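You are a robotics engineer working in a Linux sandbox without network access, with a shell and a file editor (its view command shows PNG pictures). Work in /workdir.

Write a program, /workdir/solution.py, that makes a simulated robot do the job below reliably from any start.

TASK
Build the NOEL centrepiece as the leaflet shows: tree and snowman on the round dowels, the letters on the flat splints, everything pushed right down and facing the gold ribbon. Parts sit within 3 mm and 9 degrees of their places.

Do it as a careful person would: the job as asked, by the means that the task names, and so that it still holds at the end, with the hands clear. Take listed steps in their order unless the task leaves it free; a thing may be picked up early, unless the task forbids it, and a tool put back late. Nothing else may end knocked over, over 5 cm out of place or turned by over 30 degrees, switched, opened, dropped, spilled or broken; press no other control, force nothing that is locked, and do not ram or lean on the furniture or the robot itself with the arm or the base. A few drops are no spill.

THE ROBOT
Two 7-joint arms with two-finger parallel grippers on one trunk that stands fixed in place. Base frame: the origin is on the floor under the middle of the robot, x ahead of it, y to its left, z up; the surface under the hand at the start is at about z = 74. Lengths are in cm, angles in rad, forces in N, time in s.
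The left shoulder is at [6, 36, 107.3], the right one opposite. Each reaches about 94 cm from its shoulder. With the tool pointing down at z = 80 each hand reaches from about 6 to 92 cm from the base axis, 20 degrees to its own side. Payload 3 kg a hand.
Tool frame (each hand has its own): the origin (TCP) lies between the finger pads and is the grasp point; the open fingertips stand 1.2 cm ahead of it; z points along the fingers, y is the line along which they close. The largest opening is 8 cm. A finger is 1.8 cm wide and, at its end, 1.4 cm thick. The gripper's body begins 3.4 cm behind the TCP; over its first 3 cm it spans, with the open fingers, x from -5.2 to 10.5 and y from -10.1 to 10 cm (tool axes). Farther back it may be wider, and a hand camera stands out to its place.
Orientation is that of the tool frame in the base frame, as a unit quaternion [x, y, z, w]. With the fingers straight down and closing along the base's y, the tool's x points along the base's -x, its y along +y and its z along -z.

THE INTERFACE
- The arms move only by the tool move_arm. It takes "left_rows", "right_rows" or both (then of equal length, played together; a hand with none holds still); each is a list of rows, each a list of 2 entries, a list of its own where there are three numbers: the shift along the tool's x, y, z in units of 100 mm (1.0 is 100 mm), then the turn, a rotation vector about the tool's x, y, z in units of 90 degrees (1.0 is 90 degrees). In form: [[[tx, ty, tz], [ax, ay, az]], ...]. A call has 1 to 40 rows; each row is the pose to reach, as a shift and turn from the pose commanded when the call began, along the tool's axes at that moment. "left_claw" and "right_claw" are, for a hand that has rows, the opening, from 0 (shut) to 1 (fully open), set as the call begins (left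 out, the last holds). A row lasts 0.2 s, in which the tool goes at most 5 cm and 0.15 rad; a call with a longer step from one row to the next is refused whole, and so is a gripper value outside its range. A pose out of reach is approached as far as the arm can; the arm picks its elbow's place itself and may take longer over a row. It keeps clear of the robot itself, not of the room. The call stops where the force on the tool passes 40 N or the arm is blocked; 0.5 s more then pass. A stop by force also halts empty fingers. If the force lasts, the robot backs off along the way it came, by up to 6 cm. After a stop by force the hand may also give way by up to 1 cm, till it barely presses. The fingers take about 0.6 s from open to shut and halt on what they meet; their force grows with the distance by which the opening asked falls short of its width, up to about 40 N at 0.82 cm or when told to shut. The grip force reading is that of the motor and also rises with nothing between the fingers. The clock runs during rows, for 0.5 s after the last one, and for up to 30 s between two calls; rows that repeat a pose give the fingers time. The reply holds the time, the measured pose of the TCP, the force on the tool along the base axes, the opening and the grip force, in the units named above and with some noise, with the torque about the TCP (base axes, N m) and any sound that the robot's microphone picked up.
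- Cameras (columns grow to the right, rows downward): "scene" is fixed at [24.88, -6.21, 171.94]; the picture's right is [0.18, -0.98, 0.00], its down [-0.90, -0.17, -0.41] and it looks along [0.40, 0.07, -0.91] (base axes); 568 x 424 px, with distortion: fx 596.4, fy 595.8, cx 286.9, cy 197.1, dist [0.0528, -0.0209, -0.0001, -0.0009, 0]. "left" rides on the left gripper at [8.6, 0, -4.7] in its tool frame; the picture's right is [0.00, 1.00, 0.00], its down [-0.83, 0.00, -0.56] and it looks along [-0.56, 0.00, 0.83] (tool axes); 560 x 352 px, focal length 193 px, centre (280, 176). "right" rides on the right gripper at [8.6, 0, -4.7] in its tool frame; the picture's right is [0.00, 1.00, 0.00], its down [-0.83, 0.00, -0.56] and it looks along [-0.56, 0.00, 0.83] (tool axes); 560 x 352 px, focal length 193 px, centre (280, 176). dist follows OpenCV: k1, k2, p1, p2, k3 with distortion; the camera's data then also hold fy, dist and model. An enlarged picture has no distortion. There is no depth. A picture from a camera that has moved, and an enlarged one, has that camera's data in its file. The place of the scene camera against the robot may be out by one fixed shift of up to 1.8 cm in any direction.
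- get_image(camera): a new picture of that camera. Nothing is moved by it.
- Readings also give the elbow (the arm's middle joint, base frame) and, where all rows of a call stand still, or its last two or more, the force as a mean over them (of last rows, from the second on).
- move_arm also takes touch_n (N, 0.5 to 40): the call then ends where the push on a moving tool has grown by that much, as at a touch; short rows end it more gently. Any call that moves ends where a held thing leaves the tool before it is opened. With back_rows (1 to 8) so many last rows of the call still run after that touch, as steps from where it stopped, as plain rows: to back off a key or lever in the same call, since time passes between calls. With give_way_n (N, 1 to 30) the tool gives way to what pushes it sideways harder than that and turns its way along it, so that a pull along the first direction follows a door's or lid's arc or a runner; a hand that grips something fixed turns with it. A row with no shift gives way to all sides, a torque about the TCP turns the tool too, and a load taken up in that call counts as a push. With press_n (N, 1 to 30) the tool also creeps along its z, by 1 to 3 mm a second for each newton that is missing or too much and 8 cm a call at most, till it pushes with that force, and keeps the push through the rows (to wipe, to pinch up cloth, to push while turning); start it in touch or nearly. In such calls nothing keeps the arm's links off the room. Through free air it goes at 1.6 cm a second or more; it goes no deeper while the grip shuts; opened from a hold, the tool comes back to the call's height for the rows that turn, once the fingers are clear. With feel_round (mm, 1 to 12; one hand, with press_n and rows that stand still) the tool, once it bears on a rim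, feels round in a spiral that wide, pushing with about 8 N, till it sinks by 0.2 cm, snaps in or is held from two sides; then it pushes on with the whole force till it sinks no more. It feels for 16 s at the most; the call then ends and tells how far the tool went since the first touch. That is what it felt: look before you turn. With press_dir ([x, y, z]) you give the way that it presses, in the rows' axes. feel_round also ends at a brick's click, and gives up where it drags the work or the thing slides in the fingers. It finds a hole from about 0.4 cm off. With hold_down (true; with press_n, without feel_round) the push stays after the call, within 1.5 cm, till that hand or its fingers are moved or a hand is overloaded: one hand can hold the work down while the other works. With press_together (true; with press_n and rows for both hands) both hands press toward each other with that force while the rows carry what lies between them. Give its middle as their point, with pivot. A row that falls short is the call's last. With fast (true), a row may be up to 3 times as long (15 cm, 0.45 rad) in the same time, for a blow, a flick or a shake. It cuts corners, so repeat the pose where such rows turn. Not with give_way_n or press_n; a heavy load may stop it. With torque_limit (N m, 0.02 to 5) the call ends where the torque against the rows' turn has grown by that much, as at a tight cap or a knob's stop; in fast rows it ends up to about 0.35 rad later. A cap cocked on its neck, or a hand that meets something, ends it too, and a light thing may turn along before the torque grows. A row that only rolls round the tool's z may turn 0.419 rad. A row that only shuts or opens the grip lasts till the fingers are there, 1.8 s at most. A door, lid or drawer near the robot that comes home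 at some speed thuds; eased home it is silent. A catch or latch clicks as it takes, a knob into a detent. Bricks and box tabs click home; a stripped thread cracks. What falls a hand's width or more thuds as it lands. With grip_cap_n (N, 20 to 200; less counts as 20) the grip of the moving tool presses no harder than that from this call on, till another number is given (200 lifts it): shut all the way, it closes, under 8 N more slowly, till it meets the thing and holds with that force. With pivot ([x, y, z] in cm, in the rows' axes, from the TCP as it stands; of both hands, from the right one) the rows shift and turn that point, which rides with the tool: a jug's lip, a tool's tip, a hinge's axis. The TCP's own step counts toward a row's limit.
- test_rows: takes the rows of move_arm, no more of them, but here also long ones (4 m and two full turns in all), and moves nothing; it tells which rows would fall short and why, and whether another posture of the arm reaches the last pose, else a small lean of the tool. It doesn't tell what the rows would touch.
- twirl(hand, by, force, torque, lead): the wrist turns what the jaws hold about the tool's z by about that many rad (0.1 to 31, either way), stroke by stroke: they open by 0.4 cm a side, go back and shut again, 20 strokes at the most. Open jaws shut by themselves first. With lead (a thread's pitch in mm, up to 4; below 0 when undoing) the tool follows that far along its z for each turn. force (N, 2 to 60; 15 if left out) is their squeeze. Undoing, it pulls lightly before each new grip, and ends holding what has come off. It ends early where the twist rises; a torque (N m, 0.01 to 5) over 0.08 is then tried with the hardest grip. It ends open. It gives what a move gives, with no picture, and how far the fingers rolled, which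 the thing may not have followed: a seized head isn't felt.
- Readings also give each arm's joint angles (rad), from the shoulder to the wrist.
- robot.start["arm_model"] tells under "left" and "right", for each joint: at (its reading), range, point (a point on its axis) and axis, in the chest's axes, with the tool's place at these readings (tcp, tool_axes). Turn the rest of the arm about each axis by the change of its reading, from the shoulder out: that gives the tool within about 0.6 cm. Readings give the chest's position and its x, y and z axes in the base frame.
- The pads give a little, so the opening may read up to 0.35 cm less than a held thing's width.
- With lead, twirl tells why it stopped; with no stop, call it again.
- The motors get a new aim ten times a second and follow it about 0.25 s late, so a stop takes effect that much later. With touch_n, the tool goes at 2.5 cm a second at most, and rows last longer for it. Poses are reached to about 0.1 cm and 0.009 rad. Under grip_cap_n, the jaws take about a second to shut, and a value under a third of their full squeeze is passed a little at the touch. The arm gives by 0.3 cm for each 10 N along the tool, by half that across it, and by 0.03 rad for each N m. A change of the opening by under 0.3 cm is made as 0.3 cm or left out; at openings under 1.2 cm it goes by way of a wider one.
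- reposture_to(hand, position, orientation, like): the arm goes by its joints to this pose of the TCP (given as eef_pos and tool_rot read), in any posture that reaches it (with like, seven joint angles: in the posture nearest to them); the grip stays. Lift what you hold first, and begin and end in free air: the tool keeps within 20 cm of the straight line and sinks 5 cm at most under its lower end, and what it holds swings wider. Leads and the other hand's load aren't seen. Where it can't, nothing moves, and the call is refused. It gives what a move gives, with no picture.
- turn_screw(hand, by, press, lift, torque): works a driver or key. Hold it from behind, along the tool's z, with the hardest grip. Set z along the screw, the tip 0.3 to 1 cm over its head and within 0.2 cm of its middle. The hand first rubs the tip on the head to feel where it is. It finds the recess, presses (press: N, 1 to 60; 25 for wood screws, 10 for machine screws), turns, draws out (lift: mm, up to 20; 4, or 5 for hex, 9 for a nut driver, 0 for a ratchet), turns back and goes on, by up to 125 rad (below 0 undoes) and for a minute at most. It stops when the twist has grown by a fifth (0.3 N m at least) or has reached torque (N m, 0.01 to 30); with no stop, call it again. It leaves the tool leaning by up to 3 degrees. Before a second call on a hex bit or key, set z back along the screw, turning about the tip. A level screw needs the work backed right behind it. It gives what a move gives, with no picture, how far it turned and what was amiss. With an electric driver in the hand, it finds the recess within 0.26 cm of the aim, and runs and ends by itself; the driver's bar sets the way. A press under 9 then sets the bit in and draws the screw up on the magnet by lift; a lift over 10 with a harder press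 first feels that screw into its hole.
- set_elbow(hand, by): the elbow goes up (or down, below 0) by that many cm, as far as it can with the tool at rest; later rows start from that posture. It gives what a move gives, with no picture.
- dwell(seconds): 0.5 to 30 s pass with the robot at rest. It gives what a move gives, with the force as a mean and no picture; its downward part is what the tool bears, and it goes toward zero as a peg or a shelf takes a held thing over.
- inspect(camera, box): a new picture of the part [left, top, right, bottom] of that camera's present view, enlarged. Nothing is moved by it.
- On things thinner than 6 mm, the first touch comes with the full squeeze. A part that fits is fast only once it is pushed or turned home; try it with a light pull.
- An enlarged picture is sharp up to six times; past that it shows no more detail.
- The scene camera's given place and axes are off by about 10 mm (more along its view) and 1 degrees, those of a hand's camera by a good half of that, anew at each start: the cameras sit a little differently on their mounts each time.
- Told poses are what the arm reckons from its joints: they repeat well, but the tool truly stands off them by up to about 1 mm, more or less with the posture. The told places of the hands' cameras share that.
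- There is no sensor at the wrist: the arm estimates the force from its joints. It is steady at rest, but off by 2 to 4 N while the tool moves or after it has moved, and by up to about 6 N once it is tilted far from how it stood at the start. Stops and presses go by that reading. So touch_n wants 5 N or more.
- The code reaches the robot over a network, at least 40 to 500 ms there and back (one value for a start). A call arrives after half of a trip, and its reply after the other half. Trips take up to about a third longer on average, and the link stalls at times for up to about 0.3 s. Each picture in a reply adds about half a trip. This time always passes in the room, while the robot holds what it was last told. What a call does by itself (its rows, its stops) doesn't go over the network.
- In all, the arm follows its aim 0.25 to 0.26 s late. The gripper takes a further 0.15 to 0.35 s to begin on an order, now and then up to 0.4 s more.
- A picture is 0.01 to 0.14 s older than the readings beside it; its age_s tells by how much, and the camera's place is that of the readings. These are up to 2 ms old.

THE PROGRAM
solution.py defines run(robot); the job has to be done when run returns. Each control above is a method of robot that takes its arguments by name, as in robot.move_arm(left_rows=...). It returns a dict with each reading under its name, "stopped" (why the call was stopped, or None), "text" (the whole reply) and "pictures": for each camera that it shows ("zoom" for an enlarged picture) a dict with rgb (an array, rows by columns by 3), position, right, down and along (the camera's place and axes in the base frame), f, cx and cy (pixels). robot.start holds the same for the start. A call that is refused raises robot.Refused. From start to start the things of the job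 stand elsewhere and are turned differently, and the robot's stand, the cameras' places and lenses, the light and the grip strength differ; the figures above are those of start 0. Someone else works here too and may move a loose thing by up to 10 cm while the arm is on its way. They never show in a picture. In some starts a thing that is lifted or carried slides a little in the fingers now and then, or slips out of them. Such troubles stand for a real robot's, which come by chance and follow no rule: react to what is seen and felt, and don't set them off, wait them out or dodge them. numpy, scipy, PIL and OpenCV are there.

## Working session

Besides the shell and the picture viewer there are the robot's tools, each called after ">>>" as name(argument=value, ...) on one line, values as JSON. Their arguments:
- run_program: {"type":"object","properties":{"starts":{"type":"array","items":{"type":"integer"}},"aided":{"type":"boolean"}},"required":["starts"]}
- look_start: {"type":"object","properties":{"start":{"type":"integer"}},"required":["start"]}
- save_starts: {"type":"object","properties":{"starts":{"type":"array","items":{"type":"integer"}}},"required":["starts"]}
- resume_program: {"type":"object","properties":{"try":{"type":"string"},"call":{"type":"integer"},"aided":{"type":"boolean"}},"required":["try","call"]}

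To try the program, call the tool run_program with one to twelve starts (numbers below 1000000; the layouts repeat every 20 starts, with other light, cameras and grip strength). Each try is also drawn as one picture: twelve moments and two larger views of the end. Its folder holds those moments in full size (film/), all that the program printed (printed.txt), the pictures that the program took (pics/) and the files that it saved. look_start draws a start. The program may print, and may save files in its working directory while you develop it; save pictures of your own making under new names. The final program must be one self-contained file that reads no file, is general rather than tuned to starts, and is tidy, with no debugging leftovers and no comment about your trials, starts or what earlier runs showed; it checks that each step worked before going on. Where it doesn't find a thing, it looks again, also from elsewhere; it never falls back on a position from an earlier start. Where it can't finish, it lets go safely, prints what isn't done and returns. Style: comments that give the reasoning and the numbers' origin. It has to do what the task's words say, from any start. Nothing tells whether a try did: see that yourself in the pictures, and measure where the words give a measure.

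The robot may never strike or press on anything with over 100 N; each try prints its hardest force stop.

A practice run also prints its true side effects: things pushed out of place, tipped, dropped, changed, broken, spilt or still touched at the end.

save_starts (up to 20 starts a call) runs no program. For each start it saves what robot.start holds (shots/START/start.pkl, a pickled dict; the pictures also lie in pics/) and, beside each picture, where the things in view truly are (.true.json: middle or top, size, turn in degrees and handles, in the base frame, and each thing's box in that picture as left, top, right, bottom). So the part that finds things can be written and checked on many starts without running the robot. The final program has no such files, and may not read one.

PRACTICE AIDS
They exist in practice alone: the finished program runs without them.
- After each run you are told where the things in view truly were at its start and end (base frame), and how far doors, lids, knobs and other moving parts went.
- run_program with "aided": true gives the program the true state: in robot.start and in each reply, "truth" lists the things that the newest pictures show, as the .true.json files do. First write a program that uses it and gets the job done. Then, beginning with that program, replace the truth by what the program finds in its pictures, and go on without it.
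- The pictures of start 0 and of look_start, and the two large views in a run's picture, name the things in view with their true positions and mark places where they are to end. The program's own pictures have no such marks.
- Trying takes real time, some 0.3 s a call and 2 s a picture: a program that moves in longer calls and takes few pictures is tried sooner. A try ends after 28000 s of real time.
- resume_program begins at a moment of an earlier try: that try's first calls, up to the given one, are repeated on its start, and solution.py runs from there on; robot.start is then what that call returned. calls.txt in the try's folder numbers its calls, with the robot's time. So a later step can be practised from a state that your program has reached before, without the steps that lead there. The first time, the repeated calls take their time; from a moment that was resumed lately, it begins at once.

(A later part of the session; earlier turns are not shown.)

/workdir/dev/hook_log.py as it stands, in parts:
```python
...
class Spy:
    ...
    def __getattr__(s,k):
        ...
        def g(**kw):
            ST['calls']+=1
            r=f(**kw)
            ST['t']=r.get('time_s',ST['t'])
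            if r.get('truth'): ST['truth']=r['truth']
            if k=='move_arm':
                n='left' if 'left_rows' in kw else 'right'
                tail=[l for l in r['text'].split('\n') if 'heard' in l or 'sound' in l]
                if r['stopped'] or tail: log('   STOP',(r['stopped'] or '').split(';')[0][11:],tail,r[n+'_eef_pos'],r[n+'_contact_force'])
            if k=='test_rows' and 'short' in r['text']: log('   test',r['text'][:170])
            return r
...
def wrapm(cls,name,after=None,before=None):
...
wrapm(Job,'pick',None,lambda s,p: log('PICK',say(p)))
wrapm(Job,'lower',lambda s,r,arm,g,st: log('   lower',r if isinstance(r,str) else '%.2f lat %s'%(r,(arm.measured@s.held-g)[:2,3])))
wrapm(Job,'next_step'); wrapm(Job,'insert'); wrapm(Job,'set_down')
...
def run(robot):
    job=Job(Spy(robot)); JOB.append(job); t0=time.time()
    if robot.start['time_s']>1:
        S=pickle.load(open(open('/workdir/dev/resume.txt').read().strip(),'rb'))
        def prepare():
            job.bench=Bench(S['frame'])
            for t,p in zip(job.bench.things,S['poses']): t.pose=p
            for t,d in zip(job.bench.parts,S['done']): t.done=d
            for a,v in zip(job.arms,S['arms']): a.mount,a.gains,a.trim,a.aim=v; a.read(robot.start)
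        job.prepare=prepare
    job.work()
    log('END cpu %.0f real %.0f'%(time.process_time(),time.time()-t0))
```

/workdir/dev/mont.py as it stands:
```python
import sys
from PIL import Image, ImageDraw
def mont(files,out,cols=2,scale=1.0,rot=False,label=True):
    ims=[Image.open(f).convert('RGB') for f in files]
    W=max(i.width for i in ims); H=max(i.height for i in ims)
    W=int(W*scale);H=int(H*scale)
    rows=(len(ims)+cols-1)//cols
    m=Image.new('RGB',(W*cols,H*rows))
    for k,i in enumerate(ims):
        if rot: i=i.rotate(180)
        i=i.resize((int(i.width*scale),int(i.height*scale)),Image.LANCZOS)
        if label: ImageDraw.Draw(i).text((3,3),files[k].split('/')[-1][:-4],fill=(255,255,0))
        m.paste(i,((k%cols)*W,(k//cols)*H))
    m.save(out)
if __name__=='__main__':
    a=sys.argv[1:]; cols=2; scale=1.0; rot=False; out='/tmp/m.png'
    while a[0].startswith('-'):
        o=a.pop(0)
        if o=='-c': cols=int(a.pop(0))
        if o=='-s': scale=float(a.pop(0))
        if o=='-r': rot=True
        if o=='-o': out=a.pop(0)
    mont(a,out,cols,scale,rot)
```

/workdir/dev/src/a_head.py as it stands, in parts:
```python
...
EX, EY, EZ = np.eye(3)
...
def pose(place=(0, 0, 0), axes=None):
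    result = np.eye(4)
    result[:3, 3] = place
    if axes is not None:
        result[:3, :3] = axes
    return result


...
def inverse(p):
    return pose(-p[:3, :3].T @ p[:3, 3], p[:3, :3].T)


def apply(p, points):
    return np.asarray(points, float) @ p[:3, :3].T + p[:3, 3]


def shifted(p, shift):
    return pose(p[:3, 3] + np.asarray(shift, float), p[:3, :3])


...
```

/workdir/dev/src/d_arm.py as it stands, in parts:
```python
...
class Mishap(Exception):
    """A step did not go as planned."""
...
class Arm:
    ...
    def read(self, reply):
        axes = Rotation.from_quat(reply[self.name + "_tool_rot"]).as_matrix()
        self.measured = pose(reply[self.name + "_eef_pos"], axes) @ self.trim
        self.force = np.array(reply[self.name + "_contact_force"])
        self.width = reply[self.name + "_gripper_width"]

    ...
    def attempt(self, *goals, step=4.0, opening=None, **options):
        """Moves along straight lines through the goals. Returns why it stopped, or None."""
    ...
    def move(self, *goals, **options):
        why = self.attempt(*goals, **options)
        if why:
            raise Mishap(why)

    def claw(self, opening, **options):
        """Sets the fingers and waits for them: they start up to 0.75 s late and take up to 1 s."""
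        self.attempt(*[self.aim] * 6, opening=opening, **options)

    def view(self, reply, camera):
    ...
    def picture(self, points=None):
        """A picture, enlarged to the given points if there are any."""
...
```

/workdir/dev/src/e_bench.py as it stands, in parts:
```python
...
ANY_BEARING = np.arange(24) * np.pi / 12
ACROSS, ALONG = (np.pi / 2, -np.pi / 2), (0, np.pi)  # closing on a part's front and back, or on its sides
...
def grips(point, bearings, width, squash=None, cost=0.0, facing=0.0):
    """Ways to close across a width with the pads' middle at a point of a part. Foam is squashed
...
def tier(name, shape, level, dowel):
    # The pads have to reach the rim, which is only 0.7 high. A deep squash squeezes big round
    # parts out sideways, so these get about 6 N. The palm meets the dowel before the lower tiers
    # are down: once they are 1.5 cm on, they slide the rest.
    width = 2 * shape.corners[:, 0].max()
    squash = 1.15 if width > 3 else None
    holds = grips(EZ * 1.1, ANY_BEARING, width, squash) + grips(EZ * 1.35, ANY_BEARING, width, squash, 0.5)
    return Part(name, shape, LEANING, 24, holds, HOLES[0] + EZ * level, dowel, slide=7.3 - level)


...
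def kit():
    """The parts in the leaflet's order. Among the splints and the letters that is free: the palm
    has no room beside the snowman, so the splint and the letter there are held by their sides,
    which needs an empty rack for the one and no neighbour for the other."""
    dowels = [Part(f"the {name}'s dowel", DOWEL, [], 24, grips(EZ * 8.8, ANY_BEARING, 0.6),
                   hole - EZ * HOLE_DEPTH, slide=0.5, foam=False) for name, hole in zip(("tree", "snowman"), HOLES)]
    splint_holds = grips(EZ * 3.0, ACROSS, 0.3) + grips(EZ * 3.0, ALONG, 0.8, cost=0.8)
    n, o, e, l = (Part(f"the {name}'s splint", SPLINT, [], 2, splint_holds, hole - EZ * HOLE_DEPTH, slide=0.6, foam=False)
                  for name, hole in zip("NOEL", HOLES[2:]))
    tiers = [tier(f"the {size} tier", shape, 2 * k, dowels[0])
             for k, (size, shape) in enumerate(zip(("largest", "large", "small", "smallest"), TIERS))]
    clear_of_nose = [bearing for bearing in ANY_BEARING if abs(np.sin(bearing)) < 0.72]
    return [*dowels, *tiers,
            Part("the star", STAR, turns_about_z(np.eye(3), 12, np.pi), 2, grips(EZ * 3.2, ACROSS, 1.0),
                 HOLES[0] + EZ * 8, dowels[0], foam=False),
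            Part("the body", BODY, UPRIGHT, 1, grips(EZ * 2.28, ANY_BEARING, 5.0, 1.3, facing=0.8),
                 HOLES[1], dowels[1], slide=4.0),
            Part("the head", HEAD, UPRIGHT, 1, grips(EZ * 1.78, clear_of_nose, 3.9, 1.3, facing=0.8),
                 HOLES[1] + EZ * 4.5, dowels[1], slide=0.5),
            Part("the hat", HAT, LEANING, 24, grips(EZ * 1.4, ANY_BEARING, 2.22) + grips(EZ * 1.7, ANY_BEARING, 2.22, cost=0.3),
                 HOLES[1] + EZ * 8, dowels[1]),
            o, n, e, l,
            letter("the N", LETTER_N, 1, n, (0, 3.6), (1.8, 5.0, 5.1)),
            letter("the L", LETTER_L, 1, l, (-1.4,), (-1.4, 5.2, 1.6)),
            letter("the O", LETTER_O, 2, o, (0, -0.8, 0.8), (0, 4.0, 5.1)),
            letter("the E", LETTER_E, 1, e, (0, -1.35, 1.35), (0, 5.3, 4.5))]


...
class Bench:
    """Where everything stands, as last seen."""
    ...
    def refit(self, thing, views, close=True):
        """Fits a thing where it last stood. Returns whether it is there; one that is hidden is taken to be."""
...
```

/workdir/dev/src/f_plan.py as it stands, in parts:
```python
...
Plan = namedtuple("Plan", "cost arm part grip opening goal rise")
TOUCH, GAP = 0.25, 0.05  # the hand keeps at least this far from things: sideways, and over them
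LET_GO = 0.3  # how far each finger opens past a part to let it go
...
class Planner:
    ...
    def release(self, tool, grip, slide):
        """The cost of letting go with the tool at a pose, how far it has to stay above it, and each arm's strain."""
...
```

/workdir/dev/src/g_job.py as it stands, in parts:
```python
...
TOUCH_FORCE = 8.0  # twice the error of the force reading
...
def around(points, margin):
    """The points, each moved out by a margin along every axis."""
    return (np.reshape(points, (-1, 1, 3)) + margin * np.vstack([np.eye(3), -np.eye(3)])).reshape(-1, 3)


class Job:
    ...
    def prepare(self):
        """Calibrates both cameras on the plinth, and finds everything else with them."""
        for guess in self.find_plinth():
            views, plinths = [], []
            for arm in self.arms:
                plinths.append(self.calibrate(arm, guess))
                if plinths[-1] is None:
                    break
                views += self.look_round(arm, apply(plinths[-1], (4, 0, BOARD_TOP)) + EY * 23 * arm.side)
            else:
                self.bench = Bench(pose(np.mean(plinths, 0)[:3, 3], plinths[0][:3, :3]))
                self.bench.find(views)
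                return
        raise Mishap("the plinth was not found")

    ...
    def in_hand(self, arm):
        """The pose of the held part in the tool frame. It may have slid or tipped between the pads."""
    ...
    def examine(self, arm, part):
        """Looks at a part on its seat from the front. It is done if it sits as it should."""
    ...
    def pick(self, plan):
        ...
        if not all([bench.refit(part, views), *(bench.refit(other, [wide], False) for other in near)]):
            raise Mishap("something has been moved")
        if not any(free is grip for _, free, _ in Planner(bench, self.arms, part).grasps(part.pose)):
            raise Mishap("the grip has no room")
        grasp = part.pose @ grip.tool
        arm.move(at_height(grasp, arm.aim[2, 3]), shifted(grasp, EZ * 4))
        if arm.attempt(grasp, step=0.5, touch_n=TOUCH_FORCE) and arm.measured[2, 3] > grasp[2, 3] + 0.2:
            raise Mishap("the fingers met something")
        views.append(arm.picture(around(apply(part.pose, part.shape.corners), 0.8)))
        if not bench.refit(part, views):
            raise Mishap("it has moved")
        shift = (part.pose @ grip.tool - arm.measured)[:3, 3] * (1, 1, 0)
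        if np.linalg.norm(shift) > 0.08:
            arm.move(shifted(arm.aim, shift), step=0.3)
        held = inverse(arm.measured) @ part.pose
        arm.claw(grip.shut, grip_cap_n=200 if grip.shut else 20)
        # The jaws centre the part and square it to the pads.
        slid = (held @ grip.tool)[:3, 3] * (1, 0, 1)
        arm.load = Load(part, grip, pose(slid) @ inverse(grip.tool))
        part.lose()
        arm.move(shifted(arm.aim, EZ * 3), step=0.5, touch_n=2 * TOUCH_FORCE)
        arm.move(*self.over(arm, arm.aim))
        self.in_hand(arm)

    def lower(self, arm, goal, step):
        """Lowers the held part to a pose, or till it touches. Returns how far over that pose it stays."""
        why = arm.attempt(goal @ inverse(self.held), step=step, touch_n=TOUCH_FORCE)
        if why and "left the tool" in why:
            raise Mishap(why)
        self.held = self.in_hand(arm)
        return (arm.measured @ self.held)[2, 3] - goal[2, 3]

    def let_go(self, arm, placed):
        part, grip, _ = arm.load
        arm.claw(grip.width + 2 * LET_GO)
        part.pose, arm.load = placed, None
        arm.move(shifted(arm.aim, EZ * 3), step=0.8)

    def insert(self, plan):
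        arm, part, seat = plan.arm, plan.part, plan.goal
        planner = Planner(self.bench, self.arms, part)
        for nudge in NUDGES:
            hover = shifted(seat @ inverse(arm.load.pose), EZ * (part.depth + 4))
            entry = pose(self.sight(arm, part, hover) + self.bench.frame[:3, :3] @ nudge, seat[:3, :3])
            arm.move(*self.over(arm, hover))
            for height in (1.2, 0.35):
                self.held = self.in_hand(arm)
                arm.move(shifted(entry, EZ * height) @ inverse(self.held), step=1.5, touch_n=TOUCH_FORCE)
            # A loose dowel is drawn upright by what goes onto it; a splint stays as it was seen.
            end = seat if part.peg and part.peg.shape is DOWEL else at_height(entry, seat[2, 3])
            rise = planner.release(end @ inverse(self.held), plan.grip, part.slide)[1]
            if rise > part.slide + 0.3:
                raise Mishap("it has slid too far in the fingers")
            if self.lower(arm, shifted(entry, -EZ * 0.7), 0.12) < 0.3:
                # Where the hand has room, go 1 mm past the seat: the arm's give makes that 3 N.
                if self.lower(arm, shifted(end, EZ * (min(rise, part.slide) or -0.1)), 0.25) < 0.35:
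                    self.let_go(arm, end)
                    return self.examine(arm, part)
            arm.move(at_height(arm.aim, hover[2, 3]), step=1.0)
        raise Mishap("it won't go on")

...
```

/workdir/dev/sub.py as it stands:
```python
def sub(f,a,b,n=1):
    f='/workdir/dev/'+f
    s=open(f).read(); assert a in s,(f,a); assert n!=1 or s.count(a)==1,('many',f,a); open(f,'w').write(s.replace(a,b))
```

```bash
cd /workdir/dev; cat > /tmp/e1.py <<'E'
import sys; sys.path.insert(0,'/workdir/dev')
from sub import sub
sub('src/e_bench.py','''    # parts out sideways, so these get about 6 N. The palm''','''    # parts out sideways, so these get about 3 N. The palm''')
sub('src/e_bench.py','''    squash = 1.15 if width > 3 else None
    holds = grips(EZ * 1.1, ANY_BEARING, width, squash) + grips(EZ * 1.35, ANY_BEARING, width, squash, 0.5)''','''    squash = 0.85 if width > 3 else None
    holds = grips(EZ * 1.2, ANY_BEARING, width, squash) + grips(EZ * 1.45, ANY_BEARING, width, squash, 0.5)''')
sub('src/e_bench.py','ANY_BEARING, 5.0, 1.3,','ANY_BEARING, 5.0, 1.0,')
sub('src/e_bench.py','clear_of_nose, 3.9, 1.3,','clear_of_nose, 3.9, 1.0,')
sub('src/e_bench.py','''2, grips(EZ * 3.2, ACROSS, 1.0),''','''2, star_holds,''')
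sub('src/e_bench.py','''    clear_of_nose =''','''    star_holds = [grip for y, z in ((0, 3.2), (0, 3.7), (0.7, 3.4), (-0.7, 3.4))
                  for grip in grips((0, y, z), ACROSS, 1.0, cost=abs(y) + z - 3.2)]
    clear_of_nose =''')
sub('src/f_plan.py','TOUCH, GAP = 0.25, 0.05','TOUCH, GAP = 0.25, 0.18')
sub('src/d_arm.py','''        """Sets the fingers and waits for them: they start up to 0.75 s late and take up to 1 s."""
        self.attempt(*[self.aim] * 6, opening=opening, **options)
''','''        """Sets the fingers and waits till they rest. They start up to 0.75 s late and take up to 1 s,
        and on foam they overshoot and hunt for some seconds more."""
        stopped = self.attempt(*[self.aim] * 6, opening=opening, **options)
        for _ in range(5 if stopped or options else 0):
            last = self.width
            self.read(self.robot.dwell(seconds=1.0))
            if abs(self.width - last) < 0.04:
                break
''')
sub('src/g_job.py','''        views.append(arm.picture(around(apply(part.pose, part.shape.corners), 0.8)))
        if not bench.refit(part, views):
''','''        if not bench.refit(part, [arm.picture(around(apply(part.pose, part.shape.corners), 0.8))]):
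''')
sub('src/g_job.py','''        arm.move(shifted(arm.aim, EZ * 3), step=0.5, touch_n=2 * TOUCH_FORCE)
''','''        # The robot also reports a loss when foam settles in the jaws: the picture decides.
        arm.attempt(shifted(arm.aim, EZ * 3), step=0.5, touch_n=2 * TOUCH_FORCE)
''')
sub('src/g_job.py','''    def lower(self, arm, goal, step):
        """Lowers the held part to a pose, or till it touches. Returns how far over that pose it stays."""
        why = arm.attempt(goal @ inverse(self.held), step=step, touch_n=TOUCH_FORCE)
        if why and "left the tool" in why:
            raise Mishap(why)
        self.held = self.in_hand(arm)
        return (arm.measured @ self.held)[2, 3] - goal[2, 3]
''','''    def lower(self, arm, tool, z, step):
        """Lowers the tool to a pose, or till it touches. Returns how far the foot of the held part then
        is over a height: a part that is held up slides in the fingers before the arm feels it."""
        arm.attempt(tool, step=step, touch_n=TOUCH_FORCE)
        return (arm.measured @ self.in_hand(arm))[2, 3] - z
''')
sub('src/g_job.py','''            for height in (1.2, 0.35):
                self.held = self.in_hand(arm)
                arm.move(shifted(entry, EZ * height) @ inverse(self.held), step=1.5, touch_n=TOUCH_FORCE)
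''','''            for height in (1.2, 0.35):
                tool = inverse(self.in_hand(arm))
                arm.move(shifted(entry, EZ * height) @ tool, step=1.5, touch_n=TOUCH_FORCE)
''')
sub('src/g_job.py','''            rise = planner.release(end @ inverse(self.held), plan.grip, part.slide)[1]''','''            rise = planner.release(end @ tool, plan.grip, part.slide)[1]''')
sub('src/g_job.py','''            if self.lower(arm, shifted(entry, -EZ * 0.7), 0.12) < 0.3:
                # Where the hand has room, go 1 mm past the seat: the arm's give makes that 3 N.
                if self.lower(arm, shifted(end, EZ * (min(rise, part.slide) or -0.1)), 0.25) < 0.35:
                    self.let_go(arm, end)
                    return self.examine(arm, part)
''','''            # Where the hand has room, go 1 mm past the seat: the arm's give makes that 3 N.
            stages = (shifted(entry, -EZ * 0.7), 0.12), (shifted(end, EZ * (min(rise, part.slide) or -0.1)), 0.25)
            if all(self.lower(arm, goal @ tool, goal[2, 3], step) < 0.33 for goal, step in stages):
                self.let_go(arm, end)
                return self.examine(arm, part)
''')
sub('src/g_job.py','''        self.held = self.in_hand(arm)
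        arm.move(shifted(plan.goal, EZ * 0.8) @ inverse(self.held), step=1.5)
        self.lower(arm, shifted(plan.goal, -EZ * 0.05), 0.2)
''','''        tool = plan.goal @ inverse(self.in_hand(arm))
        arm.move(shifted(tool, EZ * 0.8), step=1.5)
        arm.attempt(tool, step=0.15, touch_n=TOUCH_FORCE)
''')
sub('src/g_job.py','''                self.bench = Bench(pose(np.mean(plinths, 0)[:3, 3], plinths[0][:3, :3]))''','''                self.bench = Bench(pose(np.mean(plinths, 0)[:3, 3], plinths[0][:3, :3]))''')
sub('hook_log.py','''wrapm(Job,'lower',lambda s,r,arm,g,st: log('   lower',r if isinstance(r,str) else '%.2f lat %s'%(r,(arm.measured@s.held-g)[:2,3])))''','''wrapm(Job,'lower',lambda s,r,arm,g,z,st: log('   lower',r if isinstance(r,str) else '%.2f lat %s'%(r,(arm.measured-g)[:3,3])))''')
sub('hook_log.py','''            r=f(**kw)
''','''            t0=time.time(); r=f(**kw); e=RT.setdefault(k,[0,0]); e[0]+=1; e[1]+=time.time()-t0
''')
sub('hook_log.py','''FITS=[]
def log''','''FITS=[]; RT={}
def log''')
sub('hook_log.py','''time.time()-t0))''','''time.time()-t0),{k:(v[0],round(v[1])) for k,v in RT.items()})''')
E
python3 /tmp/e1.py; echo /workdir/runs/021_start4/state_06.pkl > resume.txt; ./build.sh hook_log.py
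```

```text
(no output)
```

>>> resume_program(try="021_start4", call=410)

```text
start 4: the program ran to its end; ended at 994 s after 173 calls; force stops 2, the hardest at 40 N; side effects: none; picture: runs/025_start4/film.png
truly, at the start (base frame, cm): round bamboo dowel middle [59.1, 18.9, 80.4], turned -90.0 degrees; round bamboo dowel middle [59.1, 15.0, 80.4], turned -90.0 degrees; flat bamboo splint middle [39.3, 21.8, 76.5], turned -90.0 degrees; flat bamboo splint middle [39.3, 19.2, 76.5], turned -90.0 degrees; largest green tree tier middle [50.8, 9.0, 75.9], turned -90.0 degrees; large green tree tier middle [34.9, 27.8, 75.9], turned 79.0 degrees; small green tree tier middle [33.3, -0.6, 75.7], turned -169.0 degrees; smallest green tree tier middle [42.8, 8.8, 75.9], turned -90.0 degrees; gold tree star middle [62.3, 13.7, 77.1], turned 97.0 degrees; snowman body middle [68.3, -35.5, 76.2], turned -165.0 degrees; snowman head middle [54.7, -34.7, 76.6], turned -124.0 degrees; black snowman hat middle [60.2, -46.2, 75.9], turned 101.0 degrees; red letter n middle [49.2, -43.6, 78.0], turned 164.0 degrees; red letter o middle [43.5, -29.1, 78.0], turned -63.0 degrees; red letter e middle [35.9, -46.1, 78.0], turned 28.0 degrees; red letter l middle [50.8, -27.9, 78.0], turned 93.0 degrees
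truly, at the end (base frame, cm): round bamboo dowel middle [48.3, -2.8, 81.1], turned -117.0 degrees; round bamboo dowel middle [48.3, -17.1, 81.0], turned -120.0 degrees; flat bamboo splint middle [39.3, 14.0, 76.5], turned -90.0 degrees; largest green tree tier middle [48.4, -2.8, 78.7], turned -101.0 degrees; large green tree tier middle [48.3, -2.8, 80.7], turned -61.0 degrees; small green tree tier middle [48.3, -2.9, 82.7], turned -12.0 degrees; smallest green tree tier middle [48.3, -2.9, 84.7], turned -102.0 degrees; gold tree star middle [48.3, -2.9, 87.9], turned 90.0 degrees; snowman body middle [48.3, -17.1, 79.9], turned -90.0 degrees; snowman head middle [55.6, -18.4, 77.1], turned -69.0 degrees; black snowman hat middle [60.2, -46.2, 75.9], turned 101.0 degrees; red letter n middle [49.2, -43.6, 78.0], turned 164.0 degrees; red letter o middle [43.5, -29.1, 78.0], turned -63.0 degrees; red letter e middle [35.9, -46.1, 78.0], turned 28.0 degrees; red letter l middle [50.8, -27.9, 78.0], turned 93.0 degrees
the head: it is not in the hand
the head: there is no room for a grip
the head: there is no room for a grip
the head: there is no room for a grip
the head: there is no room for a grip
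the head: there is no room for a grip
the head: there is no room for a grip
the head: there is no room for a grip
the head: there is no room for a grip
the head: there is no room for a grip
Not done: the head, the hat, the O's splint, the N's splint, the E's splint, the L's splint, the N, the L, the O, the E
```

```bash
cd /workdir; cut -c1-230 runs/025_start4/log.txt; ls runs/025_start4/ov
```

```text
   0     0 == BUILD 6 the star
   1     0 PICK the star left cost 2.00 w 1.0 open 2.4 at [0.  0.  3.7] from [62.3 13.7 76.9] yaw -83 to [48.4 -2.8 85.6] yaw -90 lean [ 0. -0.] rise 0.00
   4   524    refit the star True [1] sc 0.85 seen 21 d [0.02 0.02 0.07] r [-0.2 -0.1 -0. ] n1
   7   529    refit the star True [2] sc 0.79 seen 20 d [-0.03  0.04  0.05] r [ 0.2  0.3 -0.3] n1
  13   538    hand w 0.97 rel [-0.    0.03 -0.06] [ 0.2  0.3 -0.3] [3] sc 0.77 seen 15 n 1 z 82.56 F [ 1.1  0.7 -0.4]
  19   543    sight [-0.03 -0.19 -0.03] [4] sc 0.91 seen 5 d [ 0.03 -0.07 -0.01] r [-0.2 -0.   0.1] n1
  21   545    hand w 0.97 rel [-0.01  0.03 -0.06] [ 0.1  0.3 -0.5] [5] sc 0.79 seen 15 n 1 z 94.43 F [2.  0.7 0.1]
  23   547    hand w 0.97 rel [-0.01  0.03 -0.06] [ 0.1  0.2 -0.5] [6] sc 0.78 seen 15 n 1 z 91.55 F [0.2 2.1 0.7]
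  26   551    hand w 0.97 rel [-0.01  0.03 -0.06] [ 0.1  0.4 -0.2] [7] sc 0.78 seen 15 n 1 z 89.63 F [ 1.5  1.5 -0.4]
  26   551    lower 0.02 lat [ 0.05 -0.07  0.03]
  28   552    hand w 0.97 rel [-0.    0.03 -0.06] [ 0.1  0.4 -0.2] [8] sc 0.80 seen 15 n 1 z 89.52 F [0.9 0.9 0.8]
  28   552    lower 0.11 lat [-0.03 -0.1   0.09]
  36   562   examine the star (array([-0.11, -0.08,  0.  ]), 'yaw -0.7 tilt 0.1') [9] sc 0.90 seen 50
  36   562 == BUILD 7 the body
  38   567 PICK the body right cost 1.19 w 5.0 open 6.4 at [0.  0.  2.3] from [ 68.3 -35.6  76.1] yaw -76 to [ 48.4 -17.2  77.6] yaw -0 lean [ 0. -0.] rise 3.16
  41   571    refit the body True [10] sc 0.81 seen 26 d [0.06 0.   0.1 ] r [ 0.4 -0.1  0.3] n1
  44   576    refit the body True [11] sc 0.86 seen 22 d [ 0.04  0.   -0.03] r [-1.  -0.1 -0. ] n1
  45   577    STOP row 2 (right hand): the held thing left the tool [] [68.43, -35.49, 76.32] [-0.8, 0.8, 1.4]
  51   586    hand w 3.96 rel [ 0.04  0.06 -0.06] [ 0.1 -1.   0.1] [12] sc 0.84 seen 19 n 1 z 79.35 F [ 0.4  0.3 -0.4]
  57   591    sight [0.19 0.07 0.03] [13] sc 0.97 seen 21 d [0.07 0.05 0.07] r [-1.7  0.4  0.4] n1
  59   593    hand w 3.96 rel [ 0.04  0.06 -0.06] [ 0.1 -0.8 -0.1] [14] sc 0.85 seen 19 n 1 z 92.86 F [-0.5 -3.5  2. ]
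  61   595    hand w 3.96 rel [ 0.04  0.06 -0.06] [ 0.1 -0.8  0. ] [15] sc 0.86 seen 19 n 1 z 90.14 F [0.3 0.  0.1]
  64   599    hand w 3.96 rel [ 0.01  0.06 -0.26] [ 0.  -0.8 -0. ] [16] sc 0.87 seen 17 n 1 z 88.29 F [-1.  -0.1  2.9]
  64   599    lower 0.25 lat [0.07 0.11 0.06]
  65   602    STOP row 8 (right hand): the force on the tool changed by as much as was asked [] [48.63, -17.01, 87.01] [0.3, -0.5, 2.7]
  66   602    hand w 4.07 rel [-0.28  0.08 -1.12] [0.1 1.4 0.7] [17] sc 0.74 seen 17 n 8 z 87.08 F [ 0.3 -0.5  2.7]
  66   602    lower 4.79 lat [0.25 0.19 3.75]
  73   608    sight [0.19 0.05 0.01] [18] sc 0.97 seen 17 d [-0.   -0.02 -0.01] r [-0.   0.   0.4] n1
  75   610    hand w 3.96 rel [-0.2  -0.01 -1.25] [ -0.2 -11.2   1.8] [19] sc 0.37 seen 19 n 12 z 91.75 F [ 2.  -3.  -0.2]
  77   612    hand w 3.96 rel [-0.08 -0.12  0.03] [ -1.5 -24.6  -0.1] [20] sc 0.43 seen 16 n 12 z 88.94 F [0.2 1.3 2.4]
  80   617    hand w 3.96 rel [-0.63 -0.    0.87] [ -1.2 -46.4   0.8] [21] sc 0.32 seen 17 n 12 z 88.27 F [ 2.4 -0.1  1.9]
  80   617    lower -0.89 lat [ 0.05 -0.01 -0.05]
  82   622    hand w 3.96 rel [-0.98 -0.    2.33] [ -1.  -24.1  -0.3] [22] sc 0.58 seen 22 n 12 z 83.03 F [0.6 0.1 2.9]
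  82   622    lower -2.49 lat [ 0.03  0.02 -0.02]
  90   631   examine the body (array([ 0.13,  0.08, -0.01]), 'yaw -0.1 tilt 2.3') [23] sc 0.81 seen 50
  90   631 == BUILD 8 the head
  91   631 PICK the head right cost 1.04 w 3.9 open 5.3 at [0.  0.  1.8] from [ 54.7 -34.8  76.5] yaw -79 to [ 48.4 -17.2  82.1] yaw -45 lean [8. 8.] rise 0.00
  94   636    refit the head True [24] sc 0.88 seen 18 d [ 0.04 -0.02  0.03] r [-1.1  0.1  0.2] n1
  97   640    refit the head True [25] sc 0.90 seen 21 d [ 0.04  0.03 -0.01] r [ 1.   0.6 -1. ] n1
  99   643    STOP row 3 (right hand): the held thing left the tool [] [55.2, -35.09, 76.68] [1.1, 1.5, 1.1]
 105   652    hand w 2.88 rel [ 0.44 -0.01  0.33] [-0.2 -2.7 -4.7] [26] sc 0.60 seen 17 n 12 z 79.71 F [ 0.9  1.3 -1.9]
 111   657    sight [0.16 0.07 0.03] [27] sc 0.97 seen 18 d [-0.03  0.01  0.02] r [-0.2  0.1  0.1] n1
 113   658    hand w 2.88 rel [0.96 0.   0.13] [ 0.2  2.7 -5.7] [28] sc 0.82 seen 22 n 1 z 92.64 F [ 0.8 -1.2  1.8]
 115   660    hand w 2.84 rel [1.01 0.   0.1 ] [ 0.5  2.8 -5.8] [29] sc 0.85 seen 22 n 1 z 89.72 F [ 0.1 -1.7  2.4]
 118   665    hand w 2.88 rel [ 1.02  0.01 -0.05] [ 0.1  4.9 -4.3] [30] sc 0.82 seen 22 n 1 z 87.82 F [0.7 0.9 4. ]
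 118   665    lower 0.21 lat [0.05 0.05 0.07]
 119   668    STOP row 13 (right hand): the force on the tool changed by as much as was asked [] [49.26, -17.87, 85.45] [1.5, -0.9, 4.7]
 120   668    hand w 2.95  [31] sc 0.25 seen 19 n 12 z 85.52 F [ 1.5 -0.9  4.7]
 120   668   MISHAP in_hand it is not in the hand
 120   668    lower MISHAP
 120   668   MISHAP lower it is not in the hand
 120   668   MISHAP insert it is not in the hand
 123   671    hand w 2.81 rel [0.8  0.01 1.33] [ 0.4  1.8 -4.4] [32] sc 0.31 seen 18 n 12 z 89.94 F [ 0.1  0.9 -1.1]
 124   671    test right hand would fall short: row 7, 8, 9 (row 7: joint 7 at its end (1 is at the shoulder); short by 0.3 cm and 1.047 rad; another posture of the arm reaches the last pos
 125   671    test right hand would fall short: row 7, 8 (row 7: joint 7 at its end (1 is at the shoulder); short by 0.4 cm and 1.309 rad; another posture of the arm reaches the last pose)
 126   671    test right hand would fall short: row 7, 8, 9 (row 7: joint 7 at its end (1 is at the shoulder); short by 0.3 cm and 1.169 rad; another posture of the arm reaches the last pos
 129   678    hand w 2.81  [33] sc 0.23 seen 22 n 12 z 91.30 F [-1.2  0.3 -1. ]
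 129   678   MISHAP in_hand it is not in the hand
 129   678   MISHAP set_down it is not in the hand
 154   698 find: missing [] found [('the head', [55.6, -18.4, 76.9], 116)] cpu 3
 154   698   MISHAP next_step there is no room for a grip
 156   731   MISHAP next_step there is no room for a grip
 158   764   MISHAP next_step there is no room for a grip
 160   796   MISHAP next_step there is no room for a grip
 162   829   MISHAP next_step there is no room for a grip
 164   861   MISHAP next_step there is no room for a grip
 166   894   MISHAP next_step there is no room for a grip
 168   926   MISHAP next_step there is no room for a grip
 170   958   MISHAP next_step there is no room for a grip
 173   994 END cpu 282 real 514 {'test_rows': (23, 6), 'move_arm': (85, 190), 'get_image': (3, 2), 'inspect': (55, 26), 'dwell': (7, 9)}
001_refit_star.jpg
001_refit_star.pkl
002_refit_star.jpg
002_refit_star.pkl
003_hand_star.jpg
003_hand_star.pkl
004_peg_tree_dowel.jpg
004_peg_tree_dowel.pkl
005_hand_star.jpg
005_hand_star.pkl
006_hand_star.jpg
006_hand_star.pkl
007_hand_star.jpg
007_hand_star.pkl
008_hand_star.jpg
008_hand_star.pkl
009_exam_star.jpg
009_exam_star.pkl
010_refit_body.jpg
010_refit_body.pkl
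011_refit_body.jpg
011_refit_body.pkl
012_hand_body.jpg
012_hand_body.pkl
013_peg_snowman_dowel.jpg
013_peg_snowman_dowel.pkl
014_hand_body.jpg
014_hand_body.pkl
015_hand_body.jpg
015_hand_body.pkl
016_hand_body.jpg
016_hand_body.pkl
017_hand_body.jpg
017_hand_body.pkl
018_peg_snowman_dowel.jpg
018_peg_snowman_dowel.pkl
019_hand_body.jpg
019_hand_body.pkl
020_hand_body.jpg
020_hand_body.pkl
021_hand_body.jpg
021_hand_body.pkl
022_hand_body.jpg
022_hand_body.pkl
023_exam_body.jpg
023_exam_body.pkl
024_refit_head.jpg
024_refit_head.pkl
025_refit_head.jpg
025_refit_head.pkl
026_hand_head.jpg
026_hand_head.pkl
027_peg_snowman_dowel.jpg
027_peg_snowman_dowel.pkl
028_hand_head.jpg
028_hand_head.pkl
029_hand_head.jpg
029_hand_head.pkl
030_hand_head.jpg
030_hand_head.pkl
031_hand_head.jpg
031_hand_head.pkl
032_hand_head.jpg
032_hand_head.pkl
033_hand_head.jpg
033_hand_head.pkl
034_find.pkl
```

View /workdir/runs/025_start4/film.png

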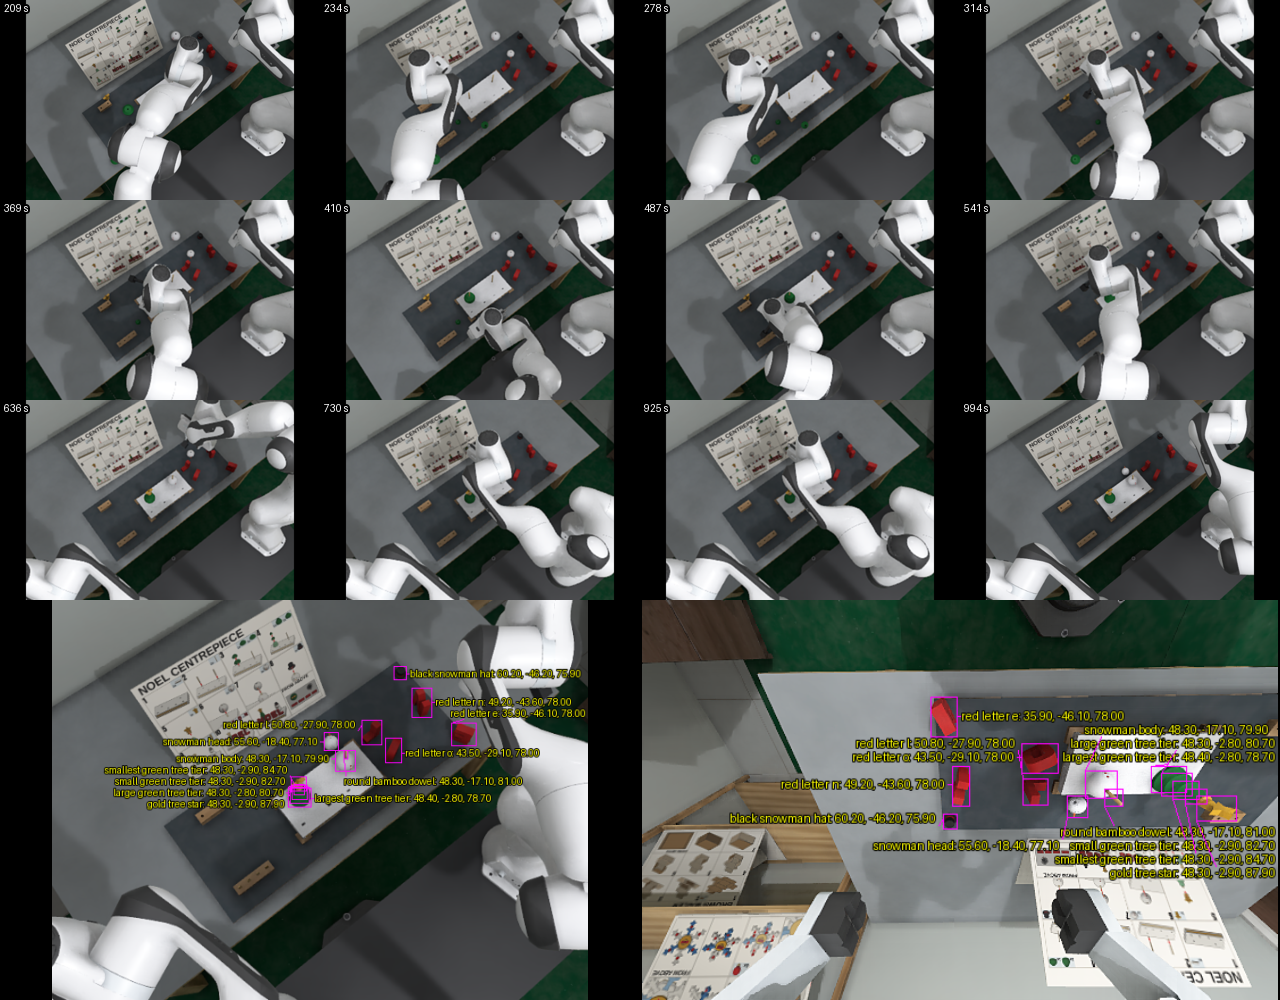

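```bash
cd /workdir/runs/025_start4/ov; python3 /workdir/dev/mont.py -c 3 -s 0.8 -o /tmp/m.png 015*.jpg 016*.jpg 017*.jpg 019*.jpg 020*.jpg 021*.jpg 025*.jpg 026*.jpg 028*.jpg 030*.jpg 031*.jpg 032*.jpg
```

```text
(no output)
```

View /tmp/m.png

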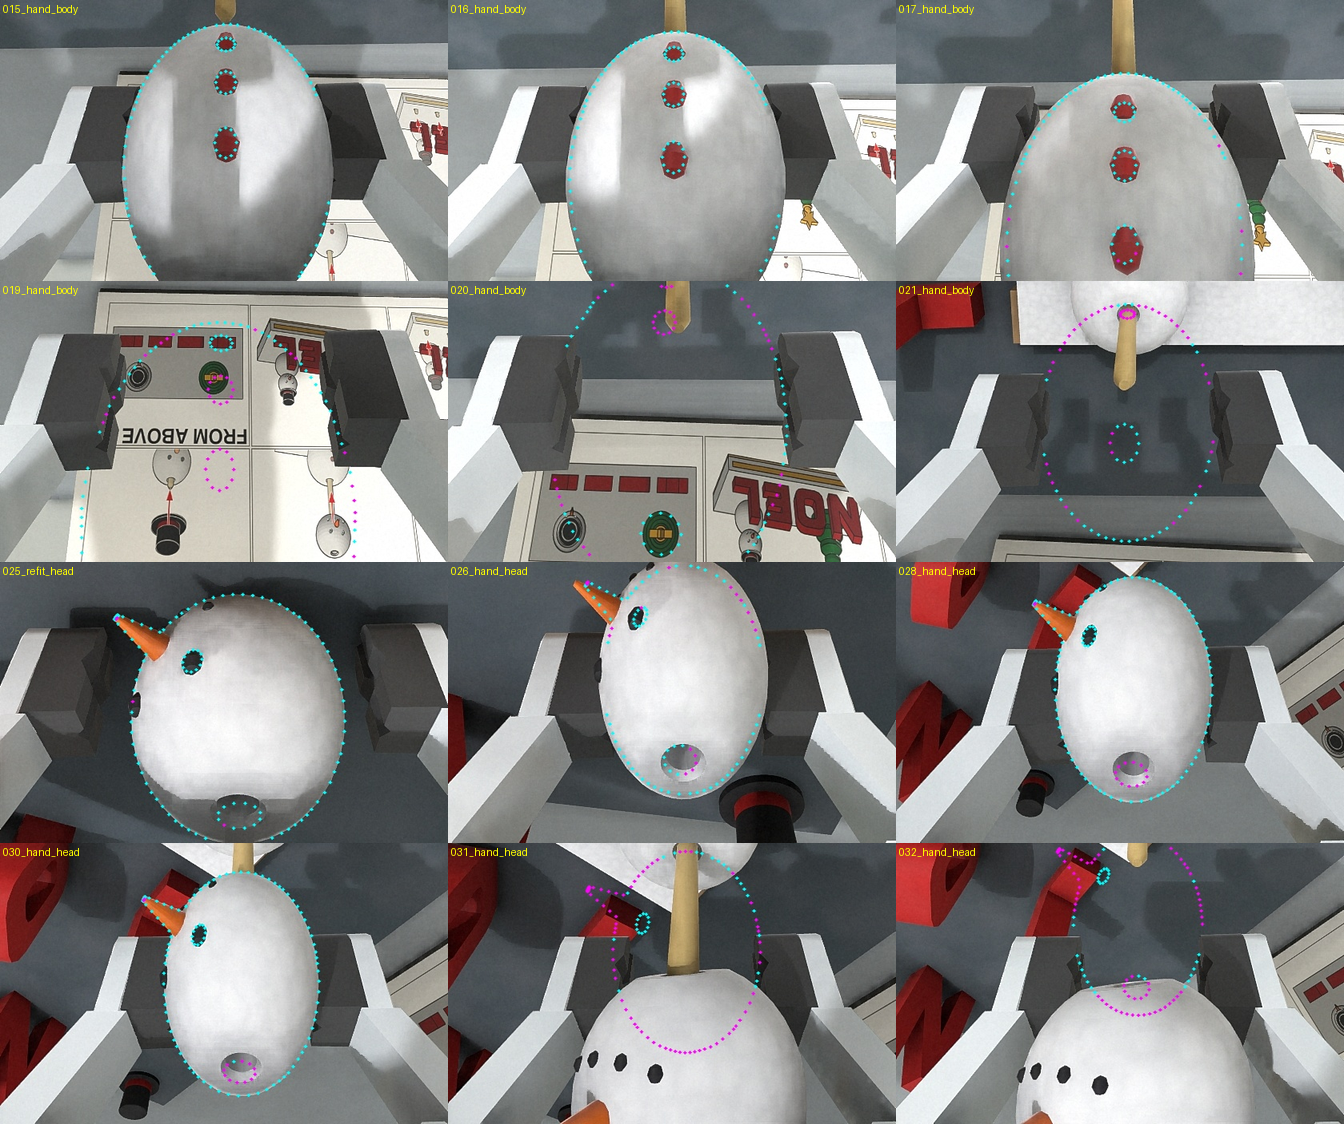

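```bash
cd /workdir; grep -E "BUILD|hand w|lower|STOP|sight|examine" runs/021_start4/log.txt | cut -c1-150 | sed -n 1,75p
```

```text
  96    88 == BUILD 0 the tree's dowel
 109   139    hand w 0.54 rel [0.03 0.01 0.02] [-0.1  1.3  0.1] [3] sc 0.90 seen 16 n 1 z 87.77 F [ 1.1  0.8 -0.1]
 115   144    sight [0.03 0.08 0.  ] 
 117   146    hand w 0.54 rel [0.   0.01 0.04] [0.  1.3 0.4] [4] sc 0.99 seen 16 n 1 z 90.70 F [0.8 0.2 0.4]
 119   148    hand w 0.54 rel [0.01 0.02 0.04] [0.1 1.3 0.4] [5] sc 0.98 seen 16 n 1 z 88.02 F [0.8 0.3 1. ]
 122   153    hand w 0.54 rel [0.   0.01 0.01] [ 0.3 -1.3  0.1] [6] sc 0.99 seen 14 n 1 z 86.13 F [ 1.4 -0.1  0.6]
 122   153    lower 0.14 lat [-0.01 -0.47]
 124   155    hand w 0.54 rel [-0.03  0.01  0.01] [ 0.4 -1.4  0.3] [7] sc 0.98 seen 11 n 1 z 84.56 F [ 1.3 -1.5  1.2]
 124   155    lower 0.06 lat [ 0.05 -0.19]
 132   165   examine the tree's dowel (array([-0.06,  0.1 , -0.  ]), 'yaw -30.4 tilt 1.8') [8] sc 0.93 seen 37
 132   165 == BUILD 1 the snowman's dowel
 144   182    hand w 0.54 rel [0.02 0.02 0.01] [ 0.1 -0.1 -0.2] [11] sc 0.97 seen 16 n 1 z 87.82 F [0.2 0.  0. ]
 150   188    sight [0.09 0.15 0.  ] 
 152   190    hand w 0.54 rel [0.07 0.02 0.02] [ 0.1 -0.5 -0.3] [12] sc 0.94 seen 16 n 1 z 90.70 F [ 0.5 -0.1  0.7]
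 154   192    hand w 0.54 rel [0.04 0.02 0.05] [ 0.1 -0.5  0.1] [13] sc 0.94 seen 16 n 1 z 87.94 F [0.7 0.9 1. ]
 157   196    hand w 0.54 rel [0.02 0.03 0.04] [ 0.3 -2.8  0.1] [14] sc 0.90 seen 14 n 1 z 86.01 F [ 0.6 -0.2  1.3]
 157   196    lower -0.01 lat [-0.  -0.5]
 159   198    hand w 0.54 rel [0.01 0.02 0.04] [ 0.5 -4.8  0.2] [15] sc 0.95 seen 11 n 1 z 84.56 F [0.  0.2 2.5]
 159   198    lower 0.04 lat [ 0.02 -0.53]
 167   209   examine the snowman's dowel (array([ 0.11,  0.  , -0.04]), 'yaw -29.5 tilt 1.6') [16] sc 0.94 seen 37
 167   209 == BUILD 2 the largest tier
 176   223    STOP stopped in row 5 (left hand): the held thing left the tool; the commanded pose is now the measured one [] [50.79, 9.01, 76.19] [1.1
 177   225    STOP stopped in row 7 (left hand): the held thing left the tool; the commanded pose is now the measured one [] [50.77, 9.01, 79.17] [0.3
 178   226    STOP stopped in row 3 (left hand): the held thing left the tool; the commanded pose is now the measured one [] [50.78, 9.01, 79.16] [0.3
 215   268    hand w 4.5  [22] sc 0.07 seen 22 n 12 z 79.25 F [ 0.3  1.4 -0.9]
 217   270    hand w 4.5  [23] sc 0.08 seen 22 n 12 z 79.26 F [ 0.1  1.4 -0.8]
 251   308    STOP stopped in row 4 (left hand): the held thing left the tool; the commanded pose is now the measured one [] [52.8, 13.75, 76.26] [-1.
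 254   311    hand w 4.43 rel [-0.03  0.04 -0.01] [ 0.   0.1 -1.1] [27] sc 0.96 seen 22 n 1 z 79.24 F [0.8 1.4 0.7]
 260   316    sight [ 0.13  0.16 -0.  ] [28] sc 0.97 seen 14 d [0.19 0.08 0.  ] r [-0.6  1.6  0.1] n1
 262   318    hand w 4.43 rel [-0.03  0.03 -0.01] [-0.   0.1 -0.6] [29] sc 0.95 seen 21 n 1 z 91.74 F [0.9 1.  1.2]
 264   320    hand w 4.43 rel [-0.03  0.03 -0.01] [-0.   0.1 -1.2] [30] sc 0.97 seen 22 n 1 z 88.96 F [0.4 0.6 0. ]
 267   324    hand w 4.46 rel [-0.04  0.03 -0.16] [-0.  -0.1 -0.8] [31] sc 0.97 seen 21 n 1 z 87.21 F [0.8 0.  3.2]
 267   324    lower 0.28 lat [0.01 0.02]
 269   328    hand w 5.33 rel [-0.28  0.05 -0.14] [-1.   5.1  0.6] [32] sc 0.71 seen 20 n 1 z 83.07 F [0.6 0.8 1. ]
 269   328    lower -0.03 lat [ 0.13 -0.17]
 277   338   examine the largest tier (array([0.08, 0.18, 0.02]), 'yaw -44.7 tilt 0.1') [33] sc 0.93 seen 52
 277   338 == BUILD 3 the large tier
 278   338    test left hand would fall short: row 10, 11 (row 10: joint 7 at its end (1 is at the shoulder); short by 0.9 cm and 0.698 rad; another p
 279   338    test left hand would fall short: row 11, 12 (row 11: joint 7 at its end (1 is at the shoulder); short by 0.4 cm and 0.454 rad; another p
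 280   338    test left hand would fall short: row 10, 11 (row 10: joint 7 at its end (1 is at the shoulder); short by 0.8 cm and 0.716 rad; another p
 281   338    test left hand would fall short: row 10, 11 (row 10: joint 7 at its end (1 is at the shoulder); short by 0.6 cm and 0.436 rad; another p
 282   338    test left hand would fall short: row 11, 12 (row 11: joint 7 at its end (1 is at the shoulder); short by 0.7 cm and 0.716 rad; another p
 283   338    test left hand would fall short: row 11, 12 (row 11: joint 7 at its end (1 is at the shoulder); short by 0.4 cm and 0.454 rad; another p
 289   352    STOP stopped in row 9 (left hand): the force on the tool passed its limit at 40 N (the readings are from after the stop); the commanded 
 291   353    STOP stopped in row 1 (left hand): the force on the tool passed its limit at 40 N (the readings are from after the stop); the commanded 
 294   357    hand w 3.53 rel [0.28 0.03 0.1 ] [-0.2  0.4  0.4] [36] sc 0.94 seen 21 n 1 z 79.21 F [-0.1  1.6  0.7]
 300   365    sight [ 0.09  0.12 -0.01] [37] sc 0.98 seen 17 d [-0.07 -0.06 -0.01] r [-0.1  0.3  0. ] n1
 302   367    hand w 3.53 rel [0.3  0.03 0.09] [-0.2  0.4  0.3] [38] sc 0.94 seen 21 n 1 z 91.73 F [0.1 0.5 0. ]
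 304   369    hand w 3.53 rel [0.32 0.03 0.09] [-0.2  0.6  0.4] [39] sc 0.91 seen 22 n 1 z 88.93 F [ 1.6  0.1 -0.3]
 307   373    hand w 3.53 rel [ 0.38  0.04 -0.14] [ 0.3  1.8 -0.2] [40] sc 0.91 seen 21 n 1 z 87.15 F [ 0.7 -0.2  2.5]
 307   373    lower 0.29 lat [ 0.01 -0.11]
 309   378    hand w 4.39 rel [ 0.42  0.03 -0.2 ] [-0.1  3.7  0.2] [41] sc 0.91 seen 18 n 1 z 82.92 F [0.  0.9 3. ]
 309   378    lower 0.10 lat [ 0.04 -0.1 ]
 317   390   examine the large tier (array([0.06, 0.04, 0.05]), 'yaw -5.0 tilt 0.2') [42] sc 0.89 seen 47
 317   390 == BUILD 4 the small tier
 319   397    test right hand would fall short: row 12, 13 (row 12: joint 7 at its end (1 is at the shoulder); short by 0.1 cm and 0.227 rad; another 
 320   397    test right hand would fall short: row 11, 12 (row 11: joint 7 at its end (1 is at the shoulder); short by 0.5 cm and 0.82 rad; another p
 321   397    test left hand would fall short: row 11, 12 (row 11: joint 7 at its end (1 is at the shoulder); short by 0.5 cm and 0.942 rad; another p
 329   410    STOP stopped in row 7 (left hand): the held thing left the tool; the commanded pose is now the measured one [] [33.05, -0.64, 76.14] [0.
 330   410    STOP stopped in row 1 (left hand): the held thing left the tool; the commanded pose is now the measured one [] [33.05, -0.62, 76.46] [0.
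 332   412    hand w 2.63 rel [ 0.23  0.03 -0.27] [-0.   2.4 -0.3] [45] sc 0.88 seen 18 n 1 z 78.39 F [1.7 1.  0. ]
 336   419    hand w 2.63 rel [ 0.27  0.03 -0.28] [ 0.1  2.6 -0.2] [46] sc 0.94 seen 18 n 1 z 81.60 F [ 1.7 -0.2 -1.2]
 338   423    STOP stopped in row 6 (left hand): the force on the tool changed by as much as was asked; the commanded pose now lies on the row's line,
 339   423    hand w 2.63 rel [ 0.28  0.03 -0.28] [ 0.1  2.6 -0.1] [47] sc 0.94 seen 18 n 1 z 76.35 F [ 0.2 -1.  -0.1]
 339   423    lower 0.34 lat [ 0.08 -0.04]
 353   447    hand w 2.66 rel [0.04 0.04 0.01] [0.1 0.2 0.1] [50] sc 0.95 seen 15 n 1 z 79.22 F [0.8 1.8 0. ]
 359   453    sight [ 0.01 -0.16 -0.01] [51] sc 0.98 seen 17 d [-0.01 -0.18 -0.  ] r [ 1.  -0.8  0.1] n1
 361   455    hand w 2.66 rel [0.03 0.03 0.01] [0.1 0.2 0.1] [52] sc 0.92 seen 15 n 1 z 91.92 F [1.2 0.  1.3]
 363   457    hand w 2.66 rel [0.04 0.03 0.01] [0.  0.2 0. ] [53] sc 0.93 seen 15 n 1 z 89.05 F [0.7 0.7 0.8]
 366   461    hand w 2.66 rel [0.04 0.04 0.  ] [0.3 0.4 0. ] [54] sc 0.93 seen 15 n 1 z 87.35 F [0.3 1.  4.8]
 366   461    lower 0.27 lat [ 0.02 -0.11]
 368   466    hand w 3.64 rel [ 0.07  0.02 -0.01] [ 0.1  0.4 -0.2] [55] sc 0.92 seen 14 n 1 z 83.29 F [0.6 1.7 0.2]
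 368   466    lower 0.08 lat [-0.04 -0.07]
 376   476   examine the small tier (array([-0.02, -0.02,  0.04]), 'yaw 108.9 tilt 0.3') [56] sc 0.92 seen 38
 376   476 == BUILD 5 the smallest tier
```

```bash
cd /workdir; head -3 runs/025_start4/calls.txt | cut -c1-200; tail -2 runs/025_start4/calls.txt | cut -c1-200; ls runs/025_start4; cd runs/025_start4/ov; python3 /workdir/dev/mont.py -c 2 -s 0.6 -o /tmp/m.png 023*.jpg 009*.jpg 010*.jpg 024*.jpg 022*.jpg 033*.jpg
```

```text
1 2.4 s move_arm
2 5.0 s move_arm
3 5.2 s get_image
582 990.4 s move_arm
583 993.7 s move_arm
calls.txt
film
film.png
log.txt
ov
pics
printed.txt
solution.py
state_06.pkl
state_07.pkl
state_08.pkl
```

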